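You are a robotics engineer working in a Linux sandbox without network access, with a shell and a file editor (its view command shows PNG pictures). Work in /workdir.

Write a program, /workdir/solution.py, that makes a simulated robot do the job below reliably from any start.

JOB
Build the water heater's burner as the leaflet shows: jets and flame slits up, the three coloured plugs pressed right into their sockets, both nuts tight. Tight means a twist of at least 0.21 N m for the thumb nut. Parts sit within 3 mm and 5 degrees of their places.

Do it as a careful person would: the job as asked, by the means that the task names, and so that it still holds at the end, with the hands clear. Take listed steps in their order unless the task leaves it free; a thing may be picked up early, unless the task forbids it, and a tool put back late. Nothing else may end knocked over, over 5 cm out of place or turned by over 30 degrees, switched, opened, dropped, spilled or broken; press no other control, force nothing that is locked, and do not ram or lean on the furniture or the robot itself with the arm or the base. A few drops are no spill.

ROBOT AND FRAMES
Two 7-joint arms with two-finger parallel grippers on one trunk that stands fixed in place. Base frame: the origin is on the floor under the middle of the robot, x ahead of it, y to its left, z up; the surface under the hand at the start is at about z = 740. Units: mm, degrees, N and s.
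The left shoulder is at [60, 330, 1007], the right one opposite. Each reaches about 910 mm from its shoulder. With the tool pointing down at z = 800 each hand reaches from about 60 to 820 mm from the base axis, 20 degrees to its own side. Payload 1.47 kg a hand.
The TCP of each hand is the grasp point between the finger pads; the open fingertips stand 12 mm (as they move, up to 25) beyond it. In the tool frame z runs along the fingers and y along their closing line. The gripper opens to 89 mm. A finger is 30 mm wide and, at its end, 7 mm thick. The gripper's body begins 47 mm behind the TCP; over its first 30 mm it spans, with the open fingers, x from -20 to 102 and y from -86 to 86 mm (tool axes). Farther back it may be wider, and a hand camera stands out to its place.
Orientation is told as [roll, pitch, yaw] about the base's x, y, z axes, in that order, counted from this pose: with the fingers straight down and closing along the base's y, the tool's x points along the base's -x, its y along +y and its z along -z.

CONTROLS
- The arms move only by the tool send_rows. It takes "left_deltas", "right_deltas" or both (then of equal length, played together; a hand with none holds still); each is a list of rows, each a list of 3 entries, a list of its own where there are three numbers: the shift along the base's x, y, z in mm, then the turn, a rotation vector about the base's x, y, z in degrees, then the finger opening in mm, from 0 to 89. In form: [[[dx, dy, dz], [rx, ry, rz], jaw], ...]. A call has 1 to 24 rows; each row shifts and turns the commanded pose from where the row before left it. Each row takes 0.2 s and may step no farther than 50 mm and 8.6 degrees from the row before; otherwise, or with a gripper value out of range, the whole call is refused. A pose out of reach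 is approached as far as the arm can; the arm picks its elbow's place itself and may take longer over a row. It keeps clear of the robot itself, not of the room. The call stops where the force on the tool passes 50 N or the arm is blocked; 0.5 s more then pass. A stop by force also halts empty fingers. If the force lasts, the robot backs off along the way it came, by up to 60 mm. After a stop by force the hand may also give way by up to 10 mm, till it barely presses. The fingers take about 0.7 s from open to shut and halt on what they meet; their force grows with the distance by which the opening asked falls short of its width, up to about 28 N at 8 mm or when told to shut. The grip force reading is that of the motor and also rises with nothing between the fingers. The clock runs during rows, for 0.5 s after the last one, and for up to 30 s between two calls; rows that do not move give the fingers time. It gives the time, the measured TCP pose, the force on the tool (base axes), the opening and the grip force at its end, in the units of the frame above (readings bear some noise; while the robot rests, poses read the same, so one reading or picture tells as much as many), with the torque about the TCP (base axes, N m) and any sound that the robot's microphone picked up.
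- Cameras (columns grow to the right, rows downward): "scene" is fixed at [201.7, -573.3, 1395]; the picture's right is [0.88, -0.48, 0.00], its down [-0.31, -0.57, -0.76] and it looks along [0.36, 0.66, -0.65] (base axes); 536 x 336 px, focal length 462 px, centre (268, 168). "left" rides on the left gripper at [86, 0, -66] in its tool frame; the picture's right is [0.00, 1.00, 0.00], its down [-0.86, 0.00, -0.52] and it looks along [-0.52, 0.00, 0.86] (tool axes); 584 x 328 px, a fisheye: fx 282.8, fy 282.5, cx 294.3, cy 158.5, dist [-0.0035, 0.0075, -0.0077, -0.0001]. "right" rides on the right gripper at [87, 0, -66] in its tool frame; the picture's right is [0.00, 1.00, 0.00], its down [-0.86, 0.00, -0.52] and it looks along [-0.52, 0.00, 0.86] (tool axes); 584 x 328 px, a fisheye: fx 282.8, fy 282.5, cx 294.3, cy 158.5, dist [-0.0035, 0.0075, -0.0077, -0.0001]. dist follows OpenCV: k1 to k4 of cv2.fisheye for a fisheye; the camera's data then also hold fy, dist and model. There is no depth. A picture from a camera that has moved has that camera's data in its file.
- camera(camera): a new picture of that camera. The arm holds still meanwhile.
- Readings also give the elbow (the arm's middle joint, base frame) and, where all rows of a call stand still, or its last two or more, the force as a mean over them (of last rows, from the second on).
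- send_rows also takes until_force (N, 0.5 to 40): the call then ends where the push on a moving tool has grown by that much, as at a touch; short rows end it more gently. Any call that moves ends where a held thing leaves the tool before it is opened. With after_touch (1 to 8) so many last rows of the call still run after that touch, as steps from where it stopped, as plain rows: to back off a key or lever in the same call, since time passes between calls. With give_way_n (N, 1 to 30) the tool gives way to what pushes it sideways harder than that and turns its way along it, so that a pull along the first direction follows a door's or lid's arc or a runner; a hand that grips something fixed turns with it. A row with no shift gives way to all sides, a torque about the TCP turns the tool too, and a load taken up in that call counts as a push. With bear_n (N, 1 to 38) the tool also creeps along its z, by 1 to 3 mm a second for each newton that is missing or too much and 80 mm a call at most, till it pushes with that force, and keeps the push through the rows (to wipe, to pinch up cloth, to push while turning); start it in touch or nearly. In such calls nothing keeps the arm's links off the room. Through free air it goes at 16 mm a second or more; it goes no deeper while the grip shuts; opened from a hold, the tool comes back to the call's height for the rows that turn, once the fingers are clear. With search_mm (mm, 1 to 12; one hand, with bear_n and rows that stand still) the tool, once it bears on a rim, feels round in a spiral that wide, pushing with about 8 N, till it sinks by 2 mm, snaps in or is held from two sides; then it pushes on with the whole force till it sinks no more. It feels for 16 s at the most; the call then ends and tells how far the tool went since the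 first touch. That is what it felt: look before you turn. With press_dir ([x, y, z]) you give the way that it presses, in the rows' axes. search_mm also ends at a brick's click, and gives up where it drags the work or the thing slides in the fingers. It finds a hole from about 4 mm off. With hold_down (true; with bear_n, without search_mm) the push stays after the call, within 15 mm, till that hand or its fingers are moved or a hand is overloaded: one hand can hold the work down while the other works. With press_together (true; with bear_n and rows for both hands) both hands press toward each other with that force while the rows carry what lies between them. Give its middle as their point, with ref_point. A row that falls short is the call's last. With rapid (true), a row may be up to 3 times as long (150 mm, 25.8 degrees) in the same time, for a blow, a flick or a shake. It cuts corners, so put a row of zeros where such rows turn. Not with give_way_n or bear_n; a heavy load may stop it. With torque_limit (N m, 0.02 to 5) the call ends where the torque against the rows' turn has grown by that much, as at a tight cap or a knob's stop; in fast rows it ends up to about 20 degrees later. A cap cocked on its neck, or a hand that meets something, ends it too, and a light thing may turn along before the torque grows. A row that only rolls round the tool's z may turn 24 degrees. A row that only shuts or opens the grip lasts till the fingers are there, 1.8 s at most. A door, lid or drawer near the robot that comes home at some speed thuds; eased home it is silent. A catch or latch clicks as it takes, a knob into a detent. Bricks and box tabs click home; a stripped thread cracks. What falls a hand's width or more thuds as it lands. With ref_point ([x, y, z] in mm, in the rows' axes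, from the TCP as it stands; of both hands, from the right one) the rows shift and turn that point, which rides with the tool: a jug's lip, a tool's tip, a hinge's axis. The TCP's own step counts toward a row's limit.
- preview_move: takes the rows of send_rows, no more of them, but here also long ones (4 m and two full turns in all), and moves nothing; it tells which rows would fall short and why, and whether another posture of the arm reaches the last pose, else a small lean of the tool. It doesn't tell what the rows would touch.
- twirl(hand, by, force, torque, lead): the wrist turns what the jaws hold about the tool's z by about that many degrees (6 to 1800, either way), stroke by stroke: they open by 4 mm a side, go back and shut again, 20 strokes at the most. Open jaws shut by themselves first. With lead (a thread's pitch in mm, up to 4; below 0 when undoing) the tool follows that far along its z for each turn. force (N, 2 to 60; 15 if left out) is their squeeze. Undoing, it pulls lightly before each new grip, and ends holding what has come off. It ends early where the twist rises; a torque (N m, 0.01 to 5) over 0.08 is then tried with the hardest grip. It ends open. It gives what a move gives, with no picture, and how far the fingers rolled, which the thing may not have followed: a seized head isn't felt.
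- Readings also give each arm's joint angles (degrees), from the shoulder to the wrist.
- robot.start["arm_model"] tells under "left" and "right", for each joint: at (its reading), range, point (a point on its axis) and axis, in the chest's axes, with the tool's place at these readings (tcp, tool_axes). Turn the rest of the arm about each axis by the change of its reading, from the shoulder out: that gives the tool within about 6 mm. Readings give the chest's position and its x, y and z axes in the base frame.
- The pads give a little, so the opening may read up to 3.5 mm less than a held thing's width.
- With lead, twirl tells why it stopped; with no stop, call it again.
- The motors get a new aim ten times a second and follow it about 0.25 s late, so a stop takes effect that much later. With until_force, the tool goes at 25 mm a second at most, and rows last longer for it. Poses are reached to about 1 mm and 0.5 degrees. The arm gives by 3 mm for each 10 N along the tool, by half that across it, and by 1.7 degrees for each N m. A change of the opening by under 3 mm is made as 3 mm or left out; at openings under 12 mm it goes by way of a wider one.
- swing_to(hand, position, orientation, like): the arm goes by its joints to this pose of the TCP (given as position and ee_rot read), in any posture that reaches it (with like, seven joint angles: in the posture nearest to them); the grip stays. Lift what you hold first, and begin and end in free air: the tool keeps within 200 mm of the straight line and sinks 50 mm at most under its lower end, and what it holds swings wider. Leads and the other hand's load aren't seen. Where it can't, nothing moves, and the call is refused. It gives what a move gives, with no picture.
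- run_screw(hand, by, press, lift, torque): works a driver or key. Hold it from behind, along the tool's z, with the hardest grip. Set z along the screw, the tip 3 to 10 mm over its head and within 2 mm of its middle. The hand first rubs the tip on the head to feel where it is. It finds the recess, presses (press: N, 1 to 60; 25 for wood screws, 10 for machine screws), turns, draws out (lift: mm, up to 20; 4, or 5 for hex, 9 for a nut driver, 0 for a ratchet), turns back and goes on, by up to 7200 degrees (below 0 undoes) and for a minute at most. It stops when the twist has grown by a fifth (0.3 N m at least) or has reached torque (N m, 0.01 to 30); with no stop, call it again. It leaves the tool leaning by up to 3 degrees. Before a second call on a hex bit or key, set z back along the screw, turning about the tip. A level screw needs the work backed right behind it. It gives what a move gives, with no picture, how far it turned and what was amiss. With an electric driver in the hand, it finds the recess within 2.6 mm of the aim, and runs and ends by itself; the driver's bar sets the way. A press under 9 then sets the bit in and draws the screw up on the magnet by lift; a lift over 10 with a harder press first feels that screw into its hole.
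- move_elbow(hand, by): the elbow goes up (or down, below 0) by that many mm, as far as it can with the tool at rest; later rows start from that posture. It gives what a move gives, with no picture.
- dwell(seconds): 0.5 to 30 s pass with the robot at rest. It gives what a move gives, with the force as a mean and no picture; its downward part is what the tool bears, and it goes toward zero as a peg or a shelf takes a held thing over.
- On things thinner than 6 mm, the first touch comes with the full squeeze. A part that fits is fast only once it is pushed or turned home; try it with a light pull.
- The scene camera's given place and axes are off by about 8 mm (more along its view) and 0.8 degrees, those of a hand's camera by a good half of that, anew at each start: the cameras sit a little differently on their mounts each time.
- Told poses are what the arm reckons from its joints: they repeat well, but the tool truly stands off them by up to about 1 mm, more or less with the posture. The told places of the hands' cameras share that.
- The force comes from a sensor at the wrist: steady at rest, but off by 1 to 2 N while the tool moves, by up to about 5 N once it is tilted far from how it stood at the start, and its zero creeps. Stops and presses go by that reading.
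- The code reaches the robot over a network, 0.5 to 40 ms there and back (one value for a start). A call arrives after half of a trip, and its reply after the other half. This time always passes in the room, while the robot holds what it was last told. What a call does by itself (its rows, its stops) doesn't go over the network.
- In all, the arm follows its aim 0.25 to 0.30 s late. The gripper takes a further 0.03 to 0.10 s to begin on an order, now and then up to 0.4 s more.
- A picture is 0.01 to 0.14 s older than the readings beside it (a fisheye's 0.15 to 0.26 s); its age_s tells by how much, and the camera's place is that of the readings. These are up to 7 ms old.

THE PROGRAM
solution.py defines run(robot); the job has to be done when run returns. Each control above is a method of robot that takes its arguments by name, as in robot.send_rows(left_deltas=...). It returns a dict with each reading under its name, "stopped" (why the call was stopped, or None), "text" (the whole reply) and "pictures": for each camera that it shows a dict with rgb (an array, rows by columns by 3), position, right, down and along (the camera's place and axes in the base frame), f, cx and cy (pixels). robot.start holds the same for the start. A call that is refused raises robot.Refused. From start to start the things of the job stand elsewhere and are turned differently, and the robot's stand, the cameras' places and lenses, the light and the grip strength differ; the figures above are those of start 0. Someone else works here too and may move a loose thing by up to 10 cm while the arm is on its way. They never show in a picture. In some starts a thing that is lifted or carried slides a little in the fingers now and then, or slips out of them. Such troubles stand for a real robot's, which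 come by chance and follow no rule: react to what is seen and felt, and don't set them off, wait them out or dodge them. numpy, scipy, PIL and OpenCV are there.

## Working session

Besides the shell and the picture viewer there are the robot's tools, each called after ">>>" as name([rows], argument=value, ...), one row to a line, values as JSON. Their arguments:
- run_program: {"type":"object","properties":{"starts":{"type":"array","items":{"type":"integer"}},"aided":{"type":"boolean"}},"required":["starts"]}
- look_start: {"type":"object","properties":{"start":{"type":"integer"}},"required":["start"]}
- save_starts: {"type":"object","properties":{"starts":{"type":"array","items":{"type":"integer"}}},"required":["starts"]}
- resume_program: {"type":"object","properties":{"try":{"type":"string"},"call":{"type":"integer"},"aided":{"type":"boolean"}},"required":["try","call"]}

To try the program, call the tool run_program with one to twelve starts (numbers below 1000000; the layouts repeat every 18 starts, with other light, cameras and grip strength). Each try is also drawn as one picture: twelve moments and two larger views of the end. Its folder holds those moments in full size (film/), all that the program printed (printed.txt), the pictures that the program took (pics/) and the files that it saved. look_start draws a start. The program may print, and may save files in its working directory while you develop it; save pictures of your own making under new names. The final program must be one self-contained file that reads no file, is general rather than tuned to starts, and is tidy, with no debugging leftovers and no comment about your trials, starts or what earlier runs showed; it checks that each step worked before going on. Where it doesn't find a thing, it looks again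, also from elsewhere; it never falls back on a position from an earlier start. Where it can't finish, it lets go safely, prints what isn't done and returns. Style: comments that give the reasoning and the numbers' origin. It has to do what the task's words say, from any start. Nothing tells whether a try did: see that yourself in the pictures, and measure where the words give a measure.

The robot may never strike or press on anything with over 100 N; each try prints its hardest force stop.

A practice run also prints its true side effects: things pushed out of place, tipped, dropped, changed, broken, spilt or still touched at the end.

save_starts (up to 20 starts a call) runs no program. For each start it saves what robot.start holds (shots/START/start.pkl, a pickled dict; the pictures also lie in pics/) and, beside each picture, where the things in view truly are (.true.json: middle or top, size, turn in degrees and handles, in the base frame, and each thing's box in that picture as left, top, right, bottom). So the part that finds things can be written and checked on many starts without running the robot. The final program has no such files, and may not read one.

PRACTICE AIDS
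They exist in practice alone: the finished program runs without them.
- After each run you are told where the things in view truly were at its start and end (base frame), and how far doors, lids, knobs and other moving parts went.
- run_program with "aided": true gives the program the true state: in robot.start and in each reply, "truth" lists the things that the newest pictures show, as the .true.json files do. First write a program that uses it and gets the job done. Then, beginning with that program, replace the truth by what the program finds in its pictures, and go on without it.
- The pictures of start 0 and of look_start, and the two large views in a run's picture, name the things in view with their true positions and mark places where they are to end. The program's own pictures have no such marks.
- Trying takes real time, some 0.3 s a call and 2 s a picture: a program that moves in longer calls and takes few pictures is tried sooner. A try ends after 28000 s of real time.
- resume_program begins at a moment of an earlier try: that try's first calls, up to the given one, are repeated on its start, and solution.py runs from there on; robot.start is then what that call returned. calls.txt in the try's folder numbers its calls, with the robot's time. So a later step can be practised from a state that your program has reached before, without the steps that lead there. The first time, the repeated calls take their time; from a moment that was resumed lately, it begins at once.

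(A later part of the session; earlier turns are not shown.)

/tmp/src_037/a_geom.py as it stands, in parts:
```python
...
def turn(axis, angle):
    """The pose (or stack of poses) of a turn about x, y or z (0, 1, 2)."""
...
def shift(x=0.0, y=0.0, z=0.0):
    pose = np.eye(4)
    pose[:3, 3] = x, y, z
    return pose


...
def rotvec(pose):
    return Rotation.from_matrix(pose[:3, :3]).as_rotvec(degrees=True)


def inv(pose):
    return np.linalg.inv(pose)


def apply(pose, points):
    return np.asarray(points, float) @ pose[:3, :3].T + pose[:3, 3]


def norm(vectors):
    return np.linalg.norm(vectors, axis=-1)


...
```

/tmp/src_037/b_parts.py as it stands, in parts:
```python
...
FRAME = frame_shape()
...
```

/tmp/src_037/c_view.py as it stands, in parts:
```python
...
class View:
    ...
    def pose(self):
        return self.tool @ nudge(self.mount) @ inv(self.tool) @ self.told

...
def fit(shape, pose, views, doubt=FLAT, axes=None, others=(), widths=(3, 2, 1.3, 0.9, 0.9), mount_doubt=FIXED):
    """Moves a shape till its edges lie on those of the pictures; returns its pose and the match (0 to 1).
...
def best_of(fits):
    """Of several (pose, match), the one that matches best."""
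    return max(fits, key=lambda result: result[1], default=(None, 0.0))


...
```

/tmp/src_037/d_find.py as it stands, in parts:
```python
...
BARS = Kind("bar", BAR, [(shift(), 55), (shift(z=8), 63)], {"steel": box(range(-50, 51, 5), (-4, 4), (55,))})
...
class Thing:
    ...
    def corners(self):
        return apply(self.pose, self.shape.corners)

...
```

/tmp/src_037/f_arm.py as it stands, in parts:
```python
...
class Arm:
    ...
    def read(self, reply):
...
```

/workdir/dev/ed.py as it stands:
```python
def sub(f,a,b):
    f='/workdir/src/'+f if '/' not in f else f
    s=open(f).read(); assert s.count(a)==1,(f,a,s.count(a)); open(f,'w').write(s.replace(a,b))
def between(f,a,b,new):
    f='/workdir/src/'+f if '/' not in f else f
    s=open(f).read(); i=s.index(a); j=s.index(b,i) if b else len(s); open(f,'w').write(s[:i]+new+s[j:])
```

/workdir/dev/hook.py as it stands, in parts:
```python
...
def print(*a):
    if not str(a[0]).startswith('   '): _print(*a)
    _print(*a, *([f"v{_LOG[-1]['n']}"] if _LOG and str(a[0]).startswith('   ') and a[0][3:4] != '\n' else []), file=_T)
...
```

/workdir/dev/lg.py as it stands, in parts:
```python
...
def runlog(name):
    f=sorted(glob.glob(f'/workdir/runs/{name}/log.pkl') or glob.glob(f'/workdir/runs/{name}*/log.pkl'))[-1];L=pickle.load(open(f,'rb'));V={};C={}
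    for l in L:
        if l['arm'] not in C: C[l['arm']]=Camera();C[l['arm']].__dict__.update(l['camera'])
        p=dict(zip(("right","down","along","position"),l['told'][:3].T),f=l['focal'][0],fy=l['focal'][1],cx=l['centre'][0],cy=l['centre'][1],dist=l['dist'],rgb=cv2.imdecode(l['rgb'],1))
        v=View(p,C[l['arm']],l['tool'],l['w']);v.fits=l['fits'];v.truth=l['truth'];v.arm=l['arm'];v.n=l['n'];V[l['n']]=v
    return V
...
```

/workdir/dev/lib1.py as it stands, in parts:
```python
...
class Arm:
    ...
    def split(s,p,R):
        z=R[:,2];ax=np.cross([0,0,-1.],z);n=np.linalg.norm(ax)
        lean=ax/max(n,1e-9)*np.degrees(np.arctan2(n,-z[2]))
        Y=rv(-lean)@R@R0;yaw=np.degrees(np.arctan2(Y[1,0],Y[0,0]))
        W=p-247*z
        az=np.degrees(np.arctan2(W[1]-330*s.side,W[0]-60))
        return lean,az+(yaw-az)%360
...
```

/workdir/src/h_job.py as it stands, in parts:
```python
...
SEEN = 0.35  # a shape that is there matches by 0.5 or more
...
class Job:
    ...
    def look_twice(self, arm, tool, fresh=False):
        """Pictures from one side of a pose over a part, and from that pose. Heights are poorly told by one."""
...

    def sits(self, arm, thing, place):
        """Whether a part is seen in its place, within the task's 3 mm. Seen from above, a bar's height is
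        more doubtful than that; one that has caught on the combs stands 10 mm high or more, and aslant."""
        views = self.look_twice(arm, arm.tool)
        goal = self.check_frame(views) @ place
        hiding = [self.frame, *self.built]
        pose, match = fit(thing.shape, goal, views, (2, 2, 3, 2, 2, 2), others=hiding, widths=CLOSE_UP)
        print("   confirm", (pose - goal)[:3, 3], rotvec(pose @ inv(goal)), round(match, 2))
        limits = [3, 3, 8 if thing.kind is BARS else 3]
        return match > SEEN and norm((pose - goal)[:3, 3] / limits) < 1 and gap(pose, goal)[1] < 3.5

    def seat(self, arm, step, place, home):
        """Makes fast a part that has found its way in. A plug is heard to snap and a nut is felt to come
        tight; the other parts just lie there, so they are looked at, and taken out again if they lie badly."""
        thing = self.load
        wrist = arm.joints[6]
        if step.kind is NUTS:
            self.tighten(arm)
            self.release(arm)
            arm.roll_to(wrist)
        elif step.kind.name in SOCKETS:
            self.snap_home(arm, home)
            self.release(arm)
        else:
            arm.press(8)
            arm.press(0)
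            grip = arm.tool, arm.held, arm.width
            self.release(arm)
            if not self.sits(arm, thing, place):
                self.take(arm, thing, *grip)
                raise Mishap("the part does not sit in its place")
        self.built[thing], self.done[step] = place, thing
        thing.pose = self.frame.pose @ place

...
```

```bash
cd /workdir && export OPENBLAS_NUM_THREADS=1 && cat dev/lg.py | head -40; cat dev/t_sits.py | head -40
```

```text
exec(open('/workdir/dev/sv.py').read());exec(src('a','b','c','d','e','f','g','h'))
NEEDED={FRAMES:1,**PARTS};SH={k.name:k.shape for k in NEEDED}
def runlog(name):
    f=sorted(glob.glob(f'/workdir/runs/{name}/log.pkl') or glob.glob(f'/workdir/runs/{name}*/log.pkl'))[-1];L=pickle.load(open(f,'rb'));V={};C={}
    for l in L:
        if l['arm'] not in C: C[l['arm']]=Camera();C[l['arm']].__dict__.update(l['camera'])
        p=dict(zip(("right","down","along","position"),l['told'][:3].T),f=l['focal'][0],fy=l['focal'][1],cx=l['centre'][0],cy=l['centre'][1],dist=l['dist'],rgb=cv2.imdecode(l['rgb'],1))
        v=View(p,C[l['arm']],l['tool'],l['w']);v.fits=l['fits'];v.truth=l['truth'];v.arm=l['arm'];v.n=l['n'];V[l['n']]=v
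    return V
def pic(v,sc=2,crop=None,fits=True):
    it=[(SH[n],p) for who,n,p0,p,m in v.fits if n and fits]
    im=draw(v,it,sc,crop);cv2.putText(im,str(v.n),(5,20),0,.6,(255,0,255),2);return im
if __name__=='__main__' and len(sys.argv)>2 and sys.argv[0].endswith('lg.py'):
    V=runlog(sys.argv[1]);ids=[int(i) for i in sys.argv[2:]];n=len(ids)
    show([pic(V[i],3 if n==1 else 2 if n<5 else 1,(92,0,492,328) if 1<n<5 else None) for i in ids],1 if n==1 else 2 if n<5 else 3,gamma=1)
exec(open('/workdir/dev/lg.py').read().split("if __name__")[0])
out=[]
for f in sorted(sum([glob.glob(f'/workdir/runs/{a}*/log.pkl') for a in sys.argv[1:]],[])):
    run=f.split('/')[-2];V=runlog(run);built=[]
    for n in sorted(V):
        v=V[n];s=[x for x in v.fits if x[0]=='sits']
        if not s: continue
        _,name,goal,p,m=s[0];fr=Thing(FRAME,[x for x in v.fits if x[0]=='check_frame'][0][3]);sh=SH[name]
        oth=[fr]+[Thing(a,fr.pose@b) for a,b in built]
        R=[fit(sh,goal@shift(x,0,z),[v],(2,2,3,2,2,2),others=oth,widths=(5,3,2,1.3,1,1)) for x,z in ((0,0),(-6,0),(6,0),(-12,4),(12,4))]
        def ok(p): return norm((p-goal)[:3,3]/[3,3,7])<1 and gap(p,goal)[1]<3.5
        g=max([m for p,m in R if ok(p)],default=0);b=max([m for p,m in R if not ok(p)],default=0)
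        out.append((round(g-b,2),round(g,2),run[2:],n,name));built.append((sh,inv(fr.pose)@goal))
out.sort();print(len(out),out[:14])
```

```bash
cd /workdir && export OPENBLAS_NUM_THREADS=1 && cat > dev/t_sits2.py <<'E'
exec(open('/workdir/dev/lg.py').read().split("if __name__")[0])
out=[]
for f in sorted(sum([glob.glob(f'/workdir/runs/{a}*/log.pkl') for a in sys.argv[1:]],[])):
    run=f.split('/')[-2];V=runlog(run);ns=sorted(V);built=[]
    for i,n in enumerate(ns):
        v=V[n];s=[x for x in v.fits if x[0]=='sits']
        if not s: continue
        vs=[v,V[ns[i+1]]]
        _,name,goal,p,m=s[0];fr=Thing(FRAME,[x for x in v.fits if x[0]=='check_frame'][0][3]);sh=SH[name]
        tr=[t for t in (vs[1].truth or []) if t['name'].endswith(name)]
        hung=bool(tr and name!='bar' and tr[0]['tilt']>1)
        oth=[fr]+[Thing(a,fr.pose@b) for a,b in built]
        def off(p): return round(norm(apply(p-goal,sh.corners)).max(),1)
        e={'manifold':12.4,'strap':19.7,'bar':20.5}[name];a=np.degrees(e/np.ptp(sh.corners[:,0]))
        R=[fit(sh,g,vs,(2,2,3,2,2,2),others=oth,widths=(5,3,2,1.3,1,1)) for g in (goal,*[goal@shift(2*s,0,e/2)@turn(1,-s*a) for s in(1,-1)])]
        R2=fit(sh,goal,vs,(3,3,6,2,4,2),others=oth,widths=(8,5,3,2,1.3,1,1))
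        out.append((name,hung,off(R[0][0]),round(R[0][1],2),'best3',off(best_of(R)[0]),[(off(p),round(m,2)) for p,m in R[1:]],'wide',off(R2[0]),round(R2[1],2),run[2:],n))
        if not hung and name=='bar': built.append((sh,inv(fr.pose)@goal))
for o in sorted(out): print(*[str(x).replace('np.float64','') for x in o])
E
python3 dev/t_sits2.py 041
```

```text
manifold False 1.0 0.62 best3 4.6 [((4.6), (0.65)), ((4.2), (0.56))] wide 1.0 0.62 1_start3006 122
manifold False 1.3 0.68 best3 1.4 [((1.4), (0.68)), ((3.0), (0.67))] wide 1.3 0.68 1_start2025 225
manifold False 1.5 0.65 best3 1.5 [((1.9), (0.64)), ((3.3), (0.63))] wide 1.5 0.64 1_start2033 242
manifold False 1.5 0.67 best3 1.6 [((5.2), (0.67)), ((1.6), (0.68))] wide 1.5 0.66 1_start3006 239
manifold False 1.6 0.67 best3 1.6 [((6.0), (0.6)), ((1.8), (0.66))] wide 1.6 0.67 1_start2031 228
manifold False 1.7 0.64 best3 3.3 [((3.3), (0.64)), ((2.0), (0.63))] wide 1.7 0.64 1_start2025 123
manifold False 1.8 0.62 best3 1.8 [((3.0), (0.61)), ((3.6), (0.6))] wide 1.8 0.63 1_start2027 175
manifold False 1.8 0.65 best3 2.1 [((2.1), (0.65)), ((4.5), (0.57))] wide 1.9 0.64 1_start2027 229
manifold False 2.1 0.65 best3 2.1 [((2.3), (0.64)), ((3.7), (0.63))] wide 2.1 0.65 1_start2033 190
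manifold False 2.2 0.63 best3 2.3 [((6.0), (0.61)), ((2.3), (0.63))] wide 2.2 0.63 1_start2030 232
manifold False 2.2 0.69 best3 2.2 [((4.6), (0.67)), ((3.4), (0.69))] wide 2.2 0.7 1_start2030 180
manifold True 7.0 0.53 best3 15.9 [((5.4), (0.51)), ((15.9), (0.58))] wide 6.5 0.53 1_start2031 176
manifold True 7.3 0.62 best3 13.9 [((8.4), (0.59)), ((13.9), (0.65))] wide 7.9 0.62 1_start3006 185
manifold True 10.8 0.7 best3 11.2 [((11.2), (0.7)), ((8.9), (0.64))] wide 11.1 0.7 1_start2030 121
manifold True 11.6 0.6 best3 12.0 [((12.0), (0.6)), ((9.9), (0.5))] wide 11.7 0.6 1_start2033 137
manifold True 11.9 0.65 best3 12.8 [((10.3), (0.6)), ((12.8), (0.65))] wide 12.3 0.65 1_start2025 174
manifold True 13.1 0.6 best3 13.9 [((13.9), (0.6)), ((10.1), (0.5))] wide 14.0 0.6 1_start2027 120
manifold True 13.8 0.66 best3 14.1 [((14.1), (0.66)), ((9.9), (0.56))] wide 14.0 0.66 1_start2031 122
strap False 1.3 0.44 best3 1.5 [((18.7), (0.3)), ((1.5), (0.45))] wide 1.5 0.43 1_start2033 387
strap False 1.5 0.61 best3 1.5 [((17.8), (0.4)), ((1.2), (0.6))] wide 2.2 0.61 1_start2031 369
strap False 1.8 0.57 best3 1.8 [((2.1), (0.57)), ((13.2), (0.43))] wide 3.2 0.54 1_start2030 377
strap False 1.9 0.59 best3 1.9 [((1.8), (0.59)), ((9.0), (0.51))] wide 2.0 0.59 1_start3006 400
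strap False 1.9 0.74 best3 1.9 [((2.1), (0.74)), ((7.9), (0.65))] wide 1.9 0.74 1_start2027 363
strap False 2.3 0.66 best3 2.3 [((5.1), (0.64)), ((17.2), (0.5))] wide 2.4 0.66 1_start2030 274
strap False 2.6 0.65 best3 2.6 [((2.2), (0.65)), ((19.3), (0.43))] wide 2.9 0.65 1_start2025 372
strap True 6.0 0.32 best3 20.6 [((20.6), (0.53)), ((17.8), (0.33))] wide 9.0 0.4 1_start2031 270
strap True 12.7 0.41 best3 21.0 [((18.8), (0.33)), ((21.0), (0.43))] wide 12.9 0.41 1_start2033 335
strap True 13.4 0.51 best3 22.0 [((13.5), (0.51)), ((22.0), (0.56))] wide 22.1 0.57 1_start3006 352
strap True 13.8 0.5 best3 22.7 [((22.7), (0.61)), ((14.1), (0.51))] wide 18.1 0.55 1_start2033 280
strap True 15.1 0.55 best3 22.8 [((15.1), (0.55)), ((22.8), (0.59))] wide 16.4 0.55 1_start2025 319
strap True 17.1 0.54 best3 22.1 [((17.2), (0.54)), ((22.1), (0.6))] wide 18.8 0.56 1_start2030 327
strap True 17.1 0.58 best3 22.3 [((16.0), (0.57)), ((22.3), (0.62))] wide 18.9 0.6 1_start2027 316
strap True 19.6 0.65 best3 22.2 [((22.2), (0.67)), ((16.6), (0.64))] wide 22.2 0.66 1_start2027 266
strap True 19.8 0.51 best3 22.4 [((22.4), (0.67)), ((20.3), (0.6))] wide 22.7 0.66 1_start2025 264
strap True 20.6 0.58 best3 20.8 [((20.6), (0.35)), ((20.8), (0.58))] wide 20.8 0.59 1_start2031 321
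strap True 22.2 0.55 best3 22.5 [((22.5), (0.55)), ((15.8), (0.47))] wide 22.4 0.55 1_start3006 302
```

```bash
cd /workdir && export OPENBLAS_NUM_THREADS=1 && python3 - <<'E'
exec(open('dev/ed.py').read())
between('h_job.py','        """Whether a part is seen in its place, within','        views = self.look_twice(arm, arm.tool)','''        """Whether a part is seen in its place. The fit puts corners up to 3 mm off, and those of a shiny bar
        twice as far; an end that has caught on a rim is 12 mm high, and a bar's 20."""
''')
between('h_job.py','        print("   confirm"','\n    def seat(','''        print("   confirm", (pose - goal)[:3, 3], rotvec(pose @ inv(goal)), round(match, 2), round(norm(apply(pose - goal, thing.shape.corners)).max(), 1))
        return match > SEEN and norm(apply(pose - goal, thing.shape.corners)).max() < (9 if thing.kind is BARS else 4.5)
''')
E
python3 dev/build.py dev/hook.py
```

```text
(no output)
```

>>> run_program(starts=[2030,3007,3008,3009,3010,3011,3012,3013,3014])

```text
start 2030: the program ran to its end; ended at 1649 s after 921 calls; force stops 0; side effects: none; picture: runs/042_start2030/film.png
truly, at the start (base frame, mm): burner frame middle [555.0, -50.0, 794.0], turned -90.0 degrees; jet manifold middle [673.0, -49.0, 753.0], turned -94.0 degrees; burner bar middle [415.0, 189.0, 775.0], turned -105.0 degrees; burner bar middle [406.0, 156.0, 775.0], turned -105.0 degrees; burner bar middle [398.0, 123.0, 775.0], turned -105.0 degrees; burner bar middle [532.0, -262.0, 775.0], turned -74.0 degrees; burner bar middle [541.0, -295.0, 775.0], turned -74.0 degrees; burner bar middle [551.0, -327.0, 775.0], turned -74.0 degrees; clamp strap middle [741.0, 2.0, 756.0], turned -89.0 degrees; thumb nut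 middle [512.0, 204.0, 747.0], turned 85.0 degrees; thumb nut middle [602.0, 116.0, 747.0], turned 104.0 degrees; pilot nozzle middle [370.0, -54.0, 747.0], turned -122.0 degrees; spark plug middle [705.0, -239.0, 747.0], turned 62.0 degrees; flame probe middle [390.0, -276.0, 747.0], turned 125.0 degrees; slotted block middle [406.0, 156.0, 751.0], turned -105.0 degrees; vinegar bottle middle [448.0, 310.0, 793.0], turned -90.0 degrees
truly, at the end (base frame, mm): burner frame middle [554.0, -49.0, 794.0], turned -90.0 degrees; jet manifold middle [572.0, -49.0, 757.0], turned 90.0 degrees; burner bar middle [572.0, -34.0, 799.0], turned -89.0 degrees; burner bar middle [571.0, -4.0, 799.0], turned -90.0 degrees; burner bar middle [572.0, 26.0, 799.0], turned -90.0 degrees; burner bar middle [572.0, -64.0, 799.0], turned -90.0 degrees; burner bar middle [572.0, -94.0, 799.0], turned -90.0 degrees; burner bar middle [572.0, -124.0, 799.0], turned -90.0 degrees; clamp strap middle [572.0, -48.0, 832.0], turned -90.0 degrees; thumb nut middle [573.0, -162.0, 843.0], turned -122.0 degrees; thumb nut middle [571.0, 64.0, 843.0], turned 86.0 degrees; pilot nozzle middle [493.0, -49.0, 807.0], turned -172.0 degrees; spark plug middle [493.0, -9.0, 807.0], turned 146.0 degrees; flame probe middle [493.0, -89.0, 807.0], turned 149.0 degrees; cruet handle middle [543.0, 475.0, 826.0], turned 90.0 degrees; cruet stand middle [398.0, 475.0, 756.0], turned -90.0 degrees
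bar 4: the part did not come up (stopped in row 6 (right hand): the held thing left the tool; the commanded pose is now the measured one)
The burner is built.
real s 1728

start 3007: the program ran to its end; ended at 1358 s after 701 calls; force stops 0; side effects: none; picture: runs/042_start3007/film.png
truly, at the start (base frame, mm): burner frame middle [552.0, -51.0, 794.0], turned -109.0 degrees; jet manifold middle [743.0, -78.0, 753.0], turned 58.0 degrees; burner bar middle [540.0, 213.0, 775.0], turned -85.0 degrees; burner bar middle [543.0, 179.0, 775.0], turned -85.0 degrees; burner bar middle [546.0, 146.0, 775.0], turned -85.0 degrees; burner bar middle [633.0, -224.0, 775.0], turned -90.0 degrees; burner bar middle [633.0, -258.0, 775.0], turned -90.0 degrees; burner bar middle [633.0, -292.0, 775.0], turned -90.0 degrees; clamp strap middle [841.0, -50.0, 756.0], turned -90.0 degrees; thumb nut middle [657.0, 288.0, 747.0], turned 1.0 degrees; thumb nut middle [713.0, 58.0, 747.0], turned -78.0 degrees; pilot nozzle middle [823.0, -241.0, 747.0], turned 150.0 degrees; spark plug middle [713.0, -212.0, 747.0], turned 90.0 degrees; flame probe middle [514.0, -263.0, 747.0], turned 146.0 degrees; vinegar bottle middle [548.0, 310.0, 793.0], turned -90.0 degrees; pepper pot middle [438.0, 315.0, 769.0], turned 90.0 degrees
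truly, at the end (base frame, mm): burner frame middle [550.0, -50.0, 794.0], turned -109.0 degrees; burner bar middle [572.0, -42.0, 799.0], turned -109.0 degrees; burner bar middle [582.0, -14.0, 799.0], turned -109.0 degrees; burner bar middle [592.0, 14.0, 799.0], turned -109.0 degrees; burner bar middle [562.0, -70.0, 799.0], turned -110.0 degrees; burner bar middle [552.0, -98.0, 799.0], turned 70.0 degrees; burner bar middle [542.0, -127.0, 799.0], turned -109.0 degrees; clamp strap middle [567.0, -56.0, 832.0], turned 71.0 degrees; thumb nut middle [530.0, -163.0, 843.0], turned -49.0 degrees; thumb nut middle [605.0, 50.0, 843.0], turned -158.0 degrees; pilot nozzle middle [493.0, -30.0, 807.0], turned 131.0 degrees; spark plug middle [506.0, 8.0, 807.0], turned -157.0 degrees; flame probe middle [479.0, -68.0, 808.0], turned -117.0 degrees; cruet stand middle [498.0, 475.0, 756.0], turned -90.0 degrees; pepper pot middle [438.0, 315.0, 769.0], turned 90.0 degrees; cruet handle middle [643.0, 475.0, 826.0], turned 90.0 degrees
The burner is built.
real s 1332

start 3008: the program ran to its end; ended at 1312 s after 660 calls; force stops 0; side effects: none; picture: runs/042_start3008/film.png
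truly, at the start (base frame, mm): burner frame middle [485.0, -97.0, 794.0], turned -173.0 degrees; jet manifold middle [669.0, -28.0, 753.0], turned -101.0 degrees; burner bar middle [506.0, 125.0, 775.0], turned -86.0 degrees; burner bar middle [508.0, 91.0, 775.0], turned -86.0 degrees; burner bar middle [510.0, 57.0, 775.0], turned -86.0 degrees; burner bar middle [491.0, -244.0, 775.0], turned -69.0 degrees; burner bar middle [503.0, -276.0, 775.0], turned -69.0 degrees; burner bar middle [515.0, -308.0, 775.0], turned -69.0 degrees; clamp strap middle [792.0, -39.0, 756.0], turned -86.0 degrees; thumb nut middle [619.0, 119.0, 747.0], turned 140.0 degrees; thumb nut middle [608.0, 55.0, 747.0], turned -53.0 degrees; pilot nozzle middle [630.0, -321.0, 747.0], turned 72.0 degrees; spark plug middle [779.0, -276.0, 747.0], turned 175.0 degrees; flame probe middle [729.0, -169.0, 747.0], turned 118.0 degrees; slotted block middle [508.0, 91.0, 751.0], turned -86.0 degrees; vinegar bottle middle [498.0, 310.0, 793.0], turned -90.0 degrees
truly, at the end (base frame, mm): burner frame middle [484.0, -97.0, 794.0], turned -173.0 degrees; jet manifold middle [485.0, -115.0, 757.0], turned -173.0 degrees; burner bar middle [501.0, -113.0, 799.0], turned -173.0 degrees; burner bar middle [530.0, -109.0, 799.0], turned -173.0 degrees; burner bar middle [560.0, -106.0, 799.0], turned 7.0 degrees; burner bar middle [471.0, -117.0, 799.0], turned -173.0 degrees; burner bar middle [441.0, -120.0, 799.0], turned 7.0 degrees; burner bar middle [411.0, -123.0, 799.0], turned 7.0 degrees; clamp strap middle [485.0, -115.0, 832.0], turned -173.0 degrees; thumb nut middle [373.0, -128.0, 843.0], turned 73.0 degrees; thumb nut middle [598.0, -102.0, 843.0], turned 149.0 degrees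; pilot nozzle middle [477.0, -36.0, 807.0], turned 129.0 degrees; spark plug middle [516.0, -32.0, 807.0], turned 60.0 degrees; flame probe middle [437.0, -41.0, 807.0], turned 108.0 degrees; cruet stand middle [448.0, 475.0, 756.0], turned -90.0 degrees; cruet handle middle [593.0, 475.0, 826.0], turned 90.0 degrees
The burner is built.
real s 1323

start 3009: the program ran to its end; ended at 2348 s after 1276 calls; force stops 0; side effects: none; picture: runs/042_start3009/film.png
truly, at the start (base frame, mm): burner frame middle [502.0, 25.0, 794.0], turned 8.0 degrees; jet manifold middle [730.0, 50.0, 753.0], turned -90.0 degrees; burner bar middle [536.0, 297.0, 775.0], turned -72.0 degrees; burner bar middle [546.0, 265.0, 775.0], turned -72.0 degrees; burner bar middle [556.0, 232.0, 775.0], turned -72.0 degrees; burner bar middle [528.0, -118.0, 775.0], turned -78.0 degrees; burner bar middle [535.0, -151.0, 775.0], turned -78.0 degrees; burner bar middle [542.0, -184.0, 775.0], turned -78.0 degrees; clamp strap middle [786.0, 58.0, 756.0], turned -95.0 degrees; thumb nut middle [795.0, 306.0, 747.0], turned -2.0 degrees; thumb nut middle [721.0, 206.0, 747.0], turned -66.0 degrees; pilot nozzle middle [685.0, -52.0, 747.0], turned 89.0 degrees; spark plug middle [644.0, -146.0, 747.0], turned -142.0 degrees; flame probe middle [683.0, 58.0, 747.0], turned 132.0 degrees; filter housing middle [553.0, -300.0, 793.0], turned 90.0 degrees; slotted block middle [535.0, -151.0, 751.0], turned -78.0 degrees
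truly, at the end (base frame, mm): burner frame middle [501.0, 28.0, 794.0], turned 6.0 degrees; jet manifold middle [499.0, 45.0, 757.0], turned -174.0 degrees; burner bar middle [573.0, 53.0, 799.0], turned 6.0 degrees; burner bar middle [544.0, 50.0, 799.0], turned 6.0 degrees; burner bar middle [513.0, 47.0, 799.0], turned 6.0 degrees; burner bar middle [424.0, 38.0, 799.0], turned -174.0 degrees; burner bar middle [454.0, 40.0, 799.0], turned -174.0 degrees; burner bar middle [484.0, 44.0, 799.0], turned 6.0 degrees; clamp strap middle [499.0, 45.0, 832.0], turned -174.0 degrees; thumb nut middle [611.0, 57.0, 843.0], turned -28.0 degrees; thumb nut middle [386.0, 34.0, 843.0], turned -151.0 degrees; pilot nozzle middle [507.0, -33.0, 807.0], turned -113.0 degrees; spark plug middle [467.0, -37.0, 807.0], turned -25.0 degrees; flame probe middle [547.0, -29.0, 808.0], turned -20.0 degrees; pepper pot middle [388.0, 415.0, 769.0], turned 90.0 degrees; cruet stand middle [448.0, 575.0, 756.0], turned -90.0 degrees
jet manifold: the hand was stopped on its way (stopped in row 4 (left hand): the held thing left the tool; the commanded pose is now the measured one)
clamp strap: the part does not sit in its place
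clamp strap: the part does not sit in its place
thumb nut 1: the hand was stopped on its way (stopped in row 7 (left hand): the held thing left the tool; the commanded pose is now the measured one)
thumb nut 2: the part did not come up (stopped in row 7 (left hand): the held thing left the tool; the commanded pose is now the measured one)
The burner is built.
real s 2295

start 3010: the program ran to its end; ended at 1346 s after 744 calls; force stops 0; side effects: none; picture: runs/042_start3010/film.png
truly, at the start (base frame, mm): burner frame middle [517.0, -166.0, 794.0], turned 18.0 degrees; jet manifold middle [736.0, -140.0, 753.0], turned -94.0 degrees; burner bar middle [474.0, 86.0, 775.0], turned -115.0 degrees; burner bar middle [459.0, 55.0, 775.0], turned -115.0 degrees; burner bar middle [445.0, 25.0, 775.0], turned -115.0 degrees; burner bar middle [596.0, -371.0, 775.0], turned -90.0 degrees; burner bar middle [596.0, -405.0, 775.0], turned -90.0 degrees; burner bar middle [596.0, -439.0, 775.0], turned -90.0 degrees; clamp strap middle [807.0, -147.0, 756.0], turned -89.0 degrees; thumb nut middle [615.0, 87.0, 747.0], turned 53.0 degrees; thumb nut middle [702.0, 27.0, 747.0], turned 86.0 degrees; pilot nozzle middle [769.0, -309.0, 747.0], turned -8.0 degrees; spark plug middle [857.0, -389.0, 747.0], turned 146.0 degrees; flame probe middle [761.0, -379.0, 747.0], turned 106.0 degrees; vinegar bottle middle [498.0, 210.0, 793.0], turned -90.0 degrees; slotted block middle [459.0, 55.0, 751.0], turned -115.0 degrees
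truly, at the end (base frame, mm): burner frame middle [517.0, -164.0, 794.0], turned 18.0 degrees; jet manifold middle [512.0, -147.0, 757.0], turned -162.0 degrees; burner bar middle [497.0, -151.0, 799.0], turned 18.0 degrees; burner bar middle [469.0, -161.0, 799.0], turned -162.0 degrees; burner bar middle [440.0, -170.0, 799.0], turned -162.0 degrees; burner bar middle [526.0, -142.0, 799.0], turned -162.0 degrees; burner bar middle [555.0, -134.0, 799.0], turned 18.0 degrees; burner bar middle [583.0, -124.0, 799.0], turned 18.0 degrees; clamp strap middle [512.0, -147.0, 832.0], turned -162.0 degrees; thumb nut middle [620.0, -113.0, 843.0], turned 88.0 degrees; thumb nut middle [404.0, -182.0, 843.0], turned 34.0 degrees; pilot nozzle middle [536.0, -222.0, 807.0], turned -54.0 degrees; spark plug middle [498.0, -235.0, 807.0], turned -17.0 degrees; flame probe middle [574.0, -210.0, 808.0], turned -48.0 degrees; filter housing middle [553.0, -500.0, 793.0], turned 90.0 degrees; cruet stand middle [448.0, 375.0, 756.0], turned -90.0 degrees
The burner is built.
real s 1352

start 3011: the program ran to its end; ended at 1314 s after 688 calls; force stops 0; side effects: none; picture: runs/042_start3011/film.png
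truly, at the start (base frame, mm): burner frame middle [428.0, -113.0, 794.0], turned 22.0 degrees; jet manifold middle [679.0, -95.0, 753.0], turned -91.0 degrees; burner bar middle [444.0, 151.0, 775.0], turned -117.0 degrees; burner bar middle [429.0, 120.0, 775.0], turned -117.0 degrees; burner bar middle [413.0, 90.0, 775.0], turned -117.0 degrees; burner bar middle [437.0, -272.0, 775.0], turned -87.0 degrees; burner bar middle [438.0, -306.0, 775.0], turned -87.0 degrees; burner bar middle [440.0, -340.0, 775.0], turned -87.0 degrees; clamp strap middle [731.0, -173.0, 756.0], turned -90.0 degrees; thumb nut middle [688.0, 155.0, 747.0], turned 124.0 degrees; thumb nut middle [577.0, 83.0, 747.0], turned 162.0 degrees; pilot nozzle middle [609.0, -92.0, 747.0], turned 77.0 degrees; spark plug middle [641.0, -220.0, 747.0], turned 11.0 degrees; flame probe middle [631.0, -24.0, 747.0], turned 104.0 degrees; slotted block middle [429.0, 120.0, 751.0], turned -117.0 degrees; vinegar bottle middle [448.0, 260.0, 793.0], turned -90.0 degrees
truly, at the end (base frame, mm): burner frame middle [428.0, -112.0, 794.0], turned 22.0 degrees; jet manifold middle [420.0, -95.0, 757.0], turned 22.0 degrees; burner bar middle [407.0, -101.0, 799.0], turned -158.0 degrees; burner bar middle [379.0, -112.0, 799.0], turned -158.0 degrees; burner bar middle [351.0, -124.0, 799.0], turned -158.0 degrees; burner bar middle [434.0, -90.0, 799.0], turned 22.0 degrees; burner bar middle [462.0, -79.0, 799.0], turned 22.0 degrees; burner bar middle [490.0, -67.0, 799.0], turned -158.0 degrees; clamp strap middle [421.0, -97.0, 832.0], turned 22.0 degrees; thumb nut middle [525.0, -53.0, 843.0], turned -106.0 degrees; thumb nut middle [316.0, -138.0, 843.0], turned 152.0 degrees; pilot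 nozzle middle [451.0, -169.0, 807.0], turned 20.0 degrees; spark plug middle [414.0, -184.0, 807.0], turned 35.0 degrees; flame probe middle [488.0, -154.0, 807.0], turned -19.0 degrees; cruet handle middle [543.0, 425.0, 826.0], turned 90.0 degrees; filter housing middle [503.0, -450.0, 793.0], turned 90.0 degrees
The burner is built.
real s 1420

start 3012: the program ran to its end; ended at 1317 s after 669 calls; force stops 0; side effects: none; picture: runs/042_start3012/film.png
truly, at the start (base frame, mm): burner frame middle [573.0, 56.0, 794.0], turned -89.0 degrees; jet manifold middle [686.0, 46.0, 753.0], turned -93.0 degrees; burner bar middle [521.0, 288.0, 775.0], turned -88.0 degrees; burner bar middle [523.0, 254.0, 775.0], turned -88.0 degrees; burner bar middle [524.0, 220.0, 775.0], turned -88.0 degrees; burner bar middle [481.0, -110.0, 775.0], turned -85.0 degrees; burner bar middle [484.0, -144.0, 775.0], turned -85.0 degrees; burner bar middle [487.0, -178.0, 775.0], turned -85.0 degrees; clamp strap middle [741.0, 105.0, 756.0], turned -88.0 degrees; thumb nut middle [709.0, 279.0, 747.0], turned -149.0 degrees; thumb nut middle [643.0, 263.0, 747.0], turned 37.0 degrees; pilot nozzle middle [797.0, -169.0, 747.0], turned 161.0 degrees; spark plug middle [716.0, -140.0, 747.0], turned -50.0 degrees; flame probe middle [596.0, -200.0, 747.0], turned -98.0 degrees; filter housing middle [503.0, -300.0, 793.0], turned 90.0 degrees; slotted block middle [484.0, -144.0, 751.0], turned -85.0 degrees
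truly, at the end (base frame, mm): burner frame middle [572.0, 55.0, 794.0], turned -89.0 degrees; jet manifold middle [589.0, 55.0, 757.0], turned 91.0 degrees; burner bar middle [591.0, -20.0, 799.0], turned -89.0 degrees; burner bar middle [591.0, 11.0, 799.0], turned -89.0 degrees; burner bar middle [589.0, 40.0, 799.0], turned -89.0 degrees; burner bar middle [588.0, 131.0, 799.0], turned 91.0 degrees; burner bar middle [589.0, 100.0, 799.0], turned 91.0 degrees; burner bar middle [589.0, 70.0, 799.0], turned 91.0 degrees; clamp strap middle [590.0, 56.0, 832.0], turned -89.0 degrees; thumb nut middle [592.0, -57.0, 843.0], turned 173.0 degrees; thumb nut middle [587.0, 169.0, 843.0], turned -83.0 degrees; pilot nozzle middle [511.0, 54.0, 807.0], turned 148.0 degrees; spark plug middle [510.0, 94.0, 807.0], turned -72.0 degrees; flame probe middle [511.0, 14.0, 807.0], turned -113.0 degrees; pepper pot middle [338.0, 415.0, 769.0], turned 90.0 degrees; cruet handle middle [543.0, 575.0, 826.0], turned 90.0 degrees
The burner is built.
real s 1324

start 3013: the program ran to its end; ended at 1466 s after 777 calls; force stops 0; side effects: none; picture: runs/042_start3013/film.png
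truly, at the start (base frame, mm): burner frame middle [525.0, 51.0, 794.0], turned -85.0 degrees; jet manifold middle [657.0, 77.0, 753.0], turned -78.0 degrees; burner bar middle [521.0, 296.0, 775.0], turned -117.0 degrees; burner bar middle [506.0, 265.0, 775.0], turned -117.0 degrees; burner bar middle [490.0, 235.0, 775.0], turned -117.0 degrees; burner bar middle [480.0, -154.0, 775.0], turned -91.0 degrees; burner bar middle [479.0, -188.0, 775.0], turned -91.0 degrees; burner bar middle [479.0, -222.0, 775.0], turned -91.0 degrees; clamp strap middle [734.0, 54.0, 756.0], turned -89.0 degrees; thumb nut middle [730.0, 253.0, 747.0], turned 88.0 degrees; thumb nut middle [605.0, 255.0, 747.0], turned 87.0 degrees; pilot nozzle middle [731.0, -123.0, 747.0], turned -53.0 degrees; spark plug middle [748.0, -215.0, 747.0], turned -38.0 degrees; flame probe middle [625.0, -244.0, 747.0], turned 4.0 degrees; filter housing middle [503.0, -300.0, 793.0], turned 90.0 degrees; slotted block middle [479.0, -188.0, 751.0], turned -91.0 degrees
truly, at the end (base frame, mm): burner frame middle [525.0, 52.0, 794.0], turned -84.0 degrees; jet manifold middle [542.0, 54.0, 757.0], turned 96.0 degrees; burner bar middle [550.0, -21.0, 799.0], turned 96.0 degrees; burner bar middle [546.0, 9.0, 799.0], turned -84.0 degrees; burner bar middle [543.0, 39.0, 799.0], turned -85.0 degrees; burner bar middle [535.0, 128.0, 799.0], turned -85.0 degrees; burner bar middle [538.0, 98.0, 799.0], turned -84.0 degrees; burner bar middle [541.0, 68.0, 799.0], turned -85.0 degrees; clamp strap middle [542.0, 54.0, 832.0], turned 96.0 degrees; thumb nut middle [531.0, 166.0, 843.0], turned -116.0 degrees; thumb nut middle [553.0, -59.0, 843.0], turned 106.0 degrees; pilot nozzle middle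 [464.0, 46.0, 807.0], turned -79.0 degrees; spark plug middle [460.0, 86.0, 807.0], turned 119.0 degrees; flame probe middle [468.0, 6.0, 807.0], turned 144.0 degrees; pepper pot middle [338.0, 415.0, 769.0], turned 90.0 degrees; cruet handle middle [543.0, 575.0, 826.0], turned 90.0 degrees
thumb nut 2: the fingers did not close on the part
The burner is built.
real s 1416

start 3014: the program ran to its end; ended at 1702 s after 933 calls; force stops 0; side effects: none; picture: runs/042_start3014/film.png
truly, at the start (base frame, mm): burner frame middle [469.0, -94.0, 794.0], turned -173.0 degrees; jet manifold middle [644.0, -32.0, 753.0], turned -87.0 degrees; burner bar middle [465.0, 229.0, 775.0], turned -84.0 degrees; burner bar middle [469.0, 196.0, 775.0], turned -84.0 degrees; burner bar middle [472.0, 162.0, 775.0], turned -84.0 degrees; burner bar middle [547.0, -259.0, 775.0], turned -92.0 degrees; burner bar middle [546.0, -293.0, 775.0], turned -92.0 degrees; burner bar middle [545.0, -327.0, 775.0], turned -92.0 degrees; clamp strap middle [734.0, -39.0, 756.0], turned -94.0 degrees; thumb nut middle [674.0, 182.0, 747.0], turned -30.0 degrees; thumb nut middle [589.0, 109.0, 747.0], turned 90.0 degrees; pilot nozzle middle [464.0, -232.0, 747.0], turned -79.0 degrees; spark plug middle [676.0, -187.0, 747.0], turned -73.0 degrees; flame probe middle [721.0, -264.0, 747.0], turned 149.0 degrees; slotted block middle [469.0, 196.0, 751.0], turned -84.0 degrees; vinegar bottle middle [448.0, 310.0, 793.0], turned -90.0 degrees
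truly, at the end (base frame, mm): burner frame middle [468.0, -94.0, 794.0], turned -173.0 degrees; jet manifold middle [470.0, -111.0, 757.0], turned -173.0 degrees; burner bar middle [485.0, -110.0, 799.0], turned -173.0 degrees; burner bar middle [515.0, -107.0, 799.0], turned -173.0 degrees; burner bar middle [544.0, -103.0, 799.0], turned 7.0 degrees; burner bar middle [455.0, -114.0, 799.0], turned 7.0 degrees; burner bar middle [425.0, -117.0, 799.0], turned 7.0 degrees; burner bar middle [396.0, -121.0, 799.0], turned 7.0 degrees; clamp strap middle [471.0, -111.0, 832.0], turned 7.0 degrees; thumb nut middle [358.0, -125.0, 843.0], turned -89.0 degrees; thumb nut middle [582.0, -98.0, 843.0], turned -165.0 degrees; pilot nozzle middle [461.0, -33.0, 807.0], turned 98.0 degrees; spark plug middle [501.0, -28.0, 807.0], turned 102.0 degrees; flame probe middle [421.0, -38.0, 807.0], turned 85.0 degrees; cruet handle middle [543.0, 475.0, 826.0], turned 90.0 degrees; cruet stand middle [398.0, 475.0, 756.0], turned -90.0 degrees
thumb nut 1: the part did not come up (stopped in row 7 (right hand): the held thing left the tool; the commanded pose is now the measured one)
The burner is built.
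real s 1667
```

```bash
cd /workdir && cat > dev/conf.py <<'E'
import sys,glob,re,collections
out=collections.defaultdict(list)
for r in sys.argv[1:]:
  for f in sorted(glob.glob(f'runs/{r}_*/trace.txt')):
    for l in open(f):
        if re.match(r'(jet manifold|\w+ plug|bar \d|clamp strap|thumb nut \d)\s*$',l): step=l.split()[0]
        m=re.match(r'\s+confirm .*\] (\S+) (\S+) v(\d+)',l)
        if m: out[step].append((float(m[2]),float(m[1]),f.split('/')[1][9:],m[3]))
for k,v in out.items():
    print(k,len(v),'off',[x[0] for x in sorted(v)],'worst',sorted(v)[-3:],'low match',sorted(v,key=lambda x:x[1])[:4])
E
python3 dev/conf.py 042; python3 dev/depths.py 042 | head -24 | cut -c1-90
```

```text
jet 9 off [1.3, 1.5, 1.5, 1.6, 1.9, 1.9, 2.0, 2.8, 2.9] worst [(2.0, 0.59, '3008', '122'), (2.8, 0.76, '3009', '239'), (2.9, 0.65, '3007', '120')] low match [(1.5, 0.57, '3013', '128'), (1.6, 0.58, '3010', '119'), (2.0, 0.59, '3008', '122'), (1.9, 0.61, '3011', '139')]
bar 54 off [0.5, 0.7, 0.7, 0.7, 0.8, 0.8, 0.8, 0.9, 0.9, 1.0, 1.0, 1.1, 1.1, 1.1, 1.1, 1.2, 1.2, 1.3, 1.3, 1.3, 1.4, 1.4, 1.4, 1.4, 1.4, 1.4, 1.5, 1.5, 1.5, 1.5, 1.6, 1.6, 1.6, 1.6, 1.7, 1.7, 1.7, 1.8, 1.8, 1.9, 2.0, 2.0, 2.1, 2.2, 2.2, 2.3, 2.3, 2.4, 2.6, 2.7, 2.7, 2.8, 2.9, 3.3] worst [(2.8, 0.61, '3014', '653'), (2.9, 0.71, '3008', '497'), (3.3, 0.7, '3010', '501')] low match [(1.6, 0.5, '3013', '407'), (1.4, 0.52, '3013', '447'), (1.6, 0.52, '3013', '524'), (1.6, 0.53, '3009', '473')]
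clamp 11 off [0.9, 1.5, 1.7, 2.1, 3.5, 3.5, 3.8, 4.0, 4.1, 4.6, 19.0] worst [(4.1, 0.43, '3013', '638'), (4.6, 0.69, '3009', '732'), (19.0, 0.62, '3009', '859')] low match [(4.1, 0.43, '3013', '638'), (4.0, 0.55, '3012', '596'), (1.7, 0.59, '3007', '633'), (0.9, 0.62, '3008', '594')]
jet
   042_start2030 [0.7] [-0.1  0.7  0.1] [ 0.5  0.2 -0.2] 0.64 1.3 v124
   042_start3007 [-1.0] [ 1.1 -0.3  0.9] [-1.8 -3.8  0.5] 0.65 2.9 v120
   042_start3008 [0.8] [-1.  -0.3 -0.2] [-0.5  0.9 -0. ] 0.59 2.0 v122
   042_start3009 [3.3] [ 0.1 -0.2 -1.9] [-2.9 -0.3  0.3] 0.76 2.8 v239
   042_start3010 [0.6] [-0.4  0.8  0.2] [0.3 0.8 0.2] 0.58 1.6 v119
   042_start3011 [7.9, 8.6, 4.2, 2.9] [-1.4  0.2  0. ] [-0.3  0.6  0.1] 0.61 1.9 v139
   042_start3012 [-0.6] [-0.4 -0.4  0.8] [-0.3 -0.7  0.1] 0.62 1.5 v124
   042_start3013 [-0.1] [-0.4  0.2  0.6] [-0.4 -0.5  0. ] 0.57 1.5 v128
   042_start3014 [0.8] [-0.1  0.3  0.8] [-1.  -0.7 -0.1] 0.62 1.9 v125
clamp
   042_start2030 [20.2, 20.0, 20.1, 20.5, 20.2, 20.3, 20.4, 20.3, 20.4, 20.4, 20.1, 20.2, 
   042_start3007 [-0.1] [-0.3 -0.9 -0.6] [-0.7 -1.  -0.2] 0.59 1.7 v633
   042_start3008 [-0.2] [-0.5 -0.5  0.4] [ 0.2  0.  -0. ] 0.62 0.9 v594
   042_start3009 [0.5] [ 0.1 -0.9  2.6] [-0.8 -0.9  0.2] 0.69 4.6 v732
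   042_start3009 [6.0] [-1.   1.1 11.8] [-0.6 -3.2  0.5] 0.62 19.0 v859
   042_start3009 [0.5] [ 0.  -0.4  1.3] [-0.2 -0.4  0.3] 0.67 2.1 v987
   042_start3010 [1.1] [ 0.3 -0.4  2. ] [-0.9 -0.9  0.1] 0.66 3.5 v675
   042_start3011 [1.2] [ 0.3 -0.5  2.1] [-0.1 -0.6 -0.3] 0.66 3.5 v600
   042_start3012 [0.5] [ 0.  -1.1  2.1] [ 0.7 -0.8 -0. ] 0.55 4.0 v596
   042_start3013 [0.4] [-0.6  0.4  2.2] [-0.6 -1.2 -0.2] 0.43 4.1 v638
   042_start3014 [19.7, 20.3, 20.4, 0.4] [0.4 1.  1. ] [ 0.3 -0.1 -0.1] 0.62 1.5 v781
bar last [-1.5, -1.2, -1.2, -1.1, -0.9, -0.7, -0.4, -0.4, -0.4, -0.3, -0.2, -0.2, -0.2, -0
bar multi []
```

```bash
cd /workdir && export OPENBLAS_NUM_THREADS=1 && python3 - <<'E'
exec(open('dev/ed.py').read())
sub('h_job.py','def sits(self, arm, thing, place):','def sits(self, arm, thing, place, entry):')
between('h_job.py','        """Whether a part is seen in its place. The fit','        views = self.look_twice(arm, arm.tool)','''        """Whether a part is seen in its place. An end that has caught on a rim stands `entry` high, of which
        the fit shows more than half; its error on a part that lies well is a quarter of that at the most."""
''')
sub('h_job.py','.max() < (9 if thing.kind is BARS else 4.5)','.max() < 0.4 * entry')
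sub('h_job.py','self.sits(arm, thing, place):','self.sits(arm, thing, place, step.entry):')
E
awk '/^clamp strap/,/^thumb nut 1/' runs/042_start2030/trace.txt | grep -v "^  #\|^      " | cut -c1-170 | awk '/touch/{printf " t%s",$2;next}{print}'; awk '/^clamp strap/,/^thumb nut 1/' runs/042_start2030/trace.txt | grep "until_force': 7" | sed 's/.*-> //' | cut -c1-80 | tail -30; python3 - <<'E'
import glob,re,collections
c=collections.defaultdict(list)
for f in sorted(glob.glob('/workdir/runs/03[456]_*/trace.txt')+glob.glob('/workdir/runs/042_*/trace.txt')):
    n=0
    for l in open(f):
        if re.match(r'(jet manifold|\w+ plug|bar \d|clamp strap|thumb nut \d)\s*$',l) or l.startswith('   plan') or l.startswith('real'):
            if n: c[step].append(n)
            n=0
            if l[0]!=' ': step=l.split()[0]
        n+=l.startswith('   touch')
for k,v in c.items(): print(k,len(v),sorted(x for x in v if x>1))
E
```

```text
clamp strap
   plan L 22 0 True 15 v606
   pick [-0.2 -3.7  0. ] 0.1 0.55 v613
   held [-0.2 -0.1 -0.5] 0.65 v619
   held [-0.2 -0.3  0.2] 0.5 v623
  fit check_frame frame v[623] match 0.61 moved [ 0.7  0.1 -0.2] rot [ 0.1  0.  -0. ] at [572.7 -49.9 739.8]
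   held [ 0.1 -0.3 -0. ] 0.54 v627
  fit check_frame frame v[627] match 0.68 moved [ 0.1  0.3 -0.1] rot [ 0.2 -0.1  0.1] at [572.9 -49.6 739.9]
 t20.2 t20.0 t20.1 t20.5 t20.2 t20.3 t20.4 t20.3 t20.4 t20.4 t20.1 t20.2 t20.2 t22.6 t22.6 t22.6 t22.8 t22.4 t22.4 t22.5 t22.5 t22.5 t22.4 t22.6 t22.6 t22.5 t22.8 t22.4 t22.3 t22.2 t22.3 t22.6 t22.7 t22.1 t2.3  fit check_frame frame v[851, 854] match 0.57 moved [-0.   1.3 -0.3] rot [ 0.1 -0.3  0.1] at [572.9 -48.3 739.7]
  fit sits strap v[851, 854] match 0.67 moved [0.6 1.8 1.6] rot [-2.7 -0.4 -0.5] at [573.3 -46.2 828. ]
   confirm [0.6 1.8 1.6] [ 0.4 -2.7 -0.4] 0.67 3.8 v854
   
thumb nut 1
p[572.6  -8.1 876.5] F[-0.3 -0.6  0.8] T[-0.08, 0.04, -0.03] w22.0 the force on 
p[574.   -9.3 876.6] F[-0.4 -0.3  0.6] T[-0.15, 0.0, 0.0] w22.0 the force on the
p[572.8  -8.4 876.5] F[ 0.  -0.5  0.5] T[-0.14, 0.03, 0.01] w22.0 the force on t
p[575.4  -8.  876.6] F[-0.6  0.   0.7] T[0.23, 0.02, 0.07] w22.0 the force on th
p[574.4  -7.3 876.6] F[-0.1 -0.4  0.4] T[0.04, 0.01, 0.09] w22.0 the force on th
p[575.2  -6.7 876.3] F[-0.6 -0.5  1.2] T[0.18, 0.02, 0.02] w22.0 the force on th
p[573.3  -6.2 876.4] F[ 0.  -0.9  0.3] T[0.21, 0.02, 0.03] w22.0 the force on th
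p[572.3  -6.5 876.4] F[ 0.3 -0.7  0.6] T[0.08, 0.06, -0.02] w22.0 the force on t
p[570.7  -7.5 878.8] F[-0.1 -0.4  0.6] T[0.01, 0.0, -0.02] w22.0 the force on th
p[571.   -8.6 878.9] F[-0.3 -0.8  0.3] T[0.14, 0.01, 0.02] w22.0 the force on th
p[571.2  -9.5 878.9] F[-0.1 -0.5  0.2] T[0.09, 0.03, 0.07] w22.0 the force on th
p[572.5 -10.3 878.8] F[-0.2 -0.4  0.4] T[-0.02, 0.02, -0.04] w22.0 the force on 
p[572.8 -10.5 878.8] F[-0.4 -0.2  0.8] T[-0.05, -0.01, 0.02] w22.0 the force on 
p[574.  -10.4 878.6] F[-0.2 -0.1  0.3] T[0.05, -0.01, -0.01] w22.0 the force on 
p[575.   -9.9 878.7] F[-0.5 -0.4  0.3] T[0.18, 0.03, 0.06] w22.0 the force on th
p[573.3  -8.9 878.8] F[-0.4 -0.6  0.4] T[0.17, 0.01, 0.09] w22.0 the force on th
p[576.1  -8.5 878.9] F[ 0.  -0.5  0.1] T[-0.03, 0.03, 0.04] w22.0 the force on t
p[576.3  -6.6 878.7] F[ 0.1 -0.4 -0.1] T[0.09, 0.07, 0.06] w22.0 the force on th
p[575.4  -6.  878.9] F[-0.1 -0.3 -0.1] T[0.07, 0.05, 0.05] w22.0 the force on th
p[574.6  -5.4 878.8] F[-0.5 -0.5  0.3] T[0.17, -0.01, 0.07] w22.0 the force on t
p[573.8  -5.1 878.9] F[-0.3 -0.4  0.1] T[0.04, 0.01, 0.02] w22.0 the force on th
p[572.7  -5.  878.9] F[-0.1 -0.3  0.5] T[0.12, 0.04, 0.04] w22.0 the force on th
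p[571.9  -5.7 878.7] F[ 0.1 -0.6  0.3] T[-0.02, 0.03, 0.0] w22.0 the force on th
p[570.8  -6.2 878.7] F[ 0.1 -0.6  0.2] T[0.07, 0.03, 0.08] w22.0 the force on th
p[569.9  -7.2 878.7] F[ 0.  -0.5  0.7] T[-0.05, 0.05, 0.0] w22.0 the force on th
p[570.   -8.1 878.7] F[-0.1 -0.5  0. ] T[0.01, 0.01, 0.04] w22.0 the force on th
p[570.3  -9.2 878.8] F[ 0.  -0.4  0.1] T[0.04, 0.03, -0.03] w22.0 the force on t
p[570.   -9.8 878.8] F[-0.1 -0.8  0.3] T[0.23, 0.04, 0.06] w22.0 the force on th
p[571.3 -12.1 878.4] F[ 0.9 -2.9 -2. ] T[0.07, 0.0, 0.14] w22.0 the force on the
p[572.7 -10.8 858.7] F[-0.2 -3.1 -0.1] T[-0.03, 0.04, 0.05] w22.0 the force on t
jet 37 [4, 5]
white 37 [2, 2, 2, 3, 4, 5, 5, 5, 5, 5, 5, 5, 6, 7, 7, 7, 15, 15, 16, 16]
blue 37 [2, 2, 3, 3, 3, 5, 5, 5, 6, 6, 16, 16]
red 37 [2, 3, 3, 3, 4, 4, 5, 6, 6, 6]
bar 219 []
clamp 38 [2, 4, 5, 5, 35]
thumb 72 [3, 3, 3, 3, 4, 4, 5, 5, 5, 5]
```

```bash
cd /workdir && export OPENBLAS_NUM_THREADS=1 && grep -n "def show" -A8 dev/sv.py | head -14; python3 dev/lg.py 042_start2030 610 613 623 627; ls -t /tmp/*.png | head -2
```

```text
15:def show(ims,cols,path='/tmp/b.png',gamma=.75):
16-    ims=[np.ascontiguousarray((255*(np.clip(i,0,255)/255.)**gamma).astype(np.uint8)) for i in ims]
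17-    ims=[cv2.cvtColor(i,cv2.COLOR_GRAY2RGB) if i.ndim==2 else i for i in ims]
18-    while len(ims)%cols: ims.append(ims[0]*0)
19-    cv2.imwrite(path,np.vstack([np.hstack(ims[i:i+cols]) for i in range(0,len(ims),cols)])[:,:,::-1])
20-def truth_pose(t):
21-    x,y,z=t['centre'];n=t['name'];P=shift(x,y,740)@turn(2,t['yaw'])
22-    if n=='burner frame': return P@shift(0,19)
23-    if n=='burner bar': return P@turn(2,90)@shift(z=8)
/tmp/b.png
/tmp/m.png
```

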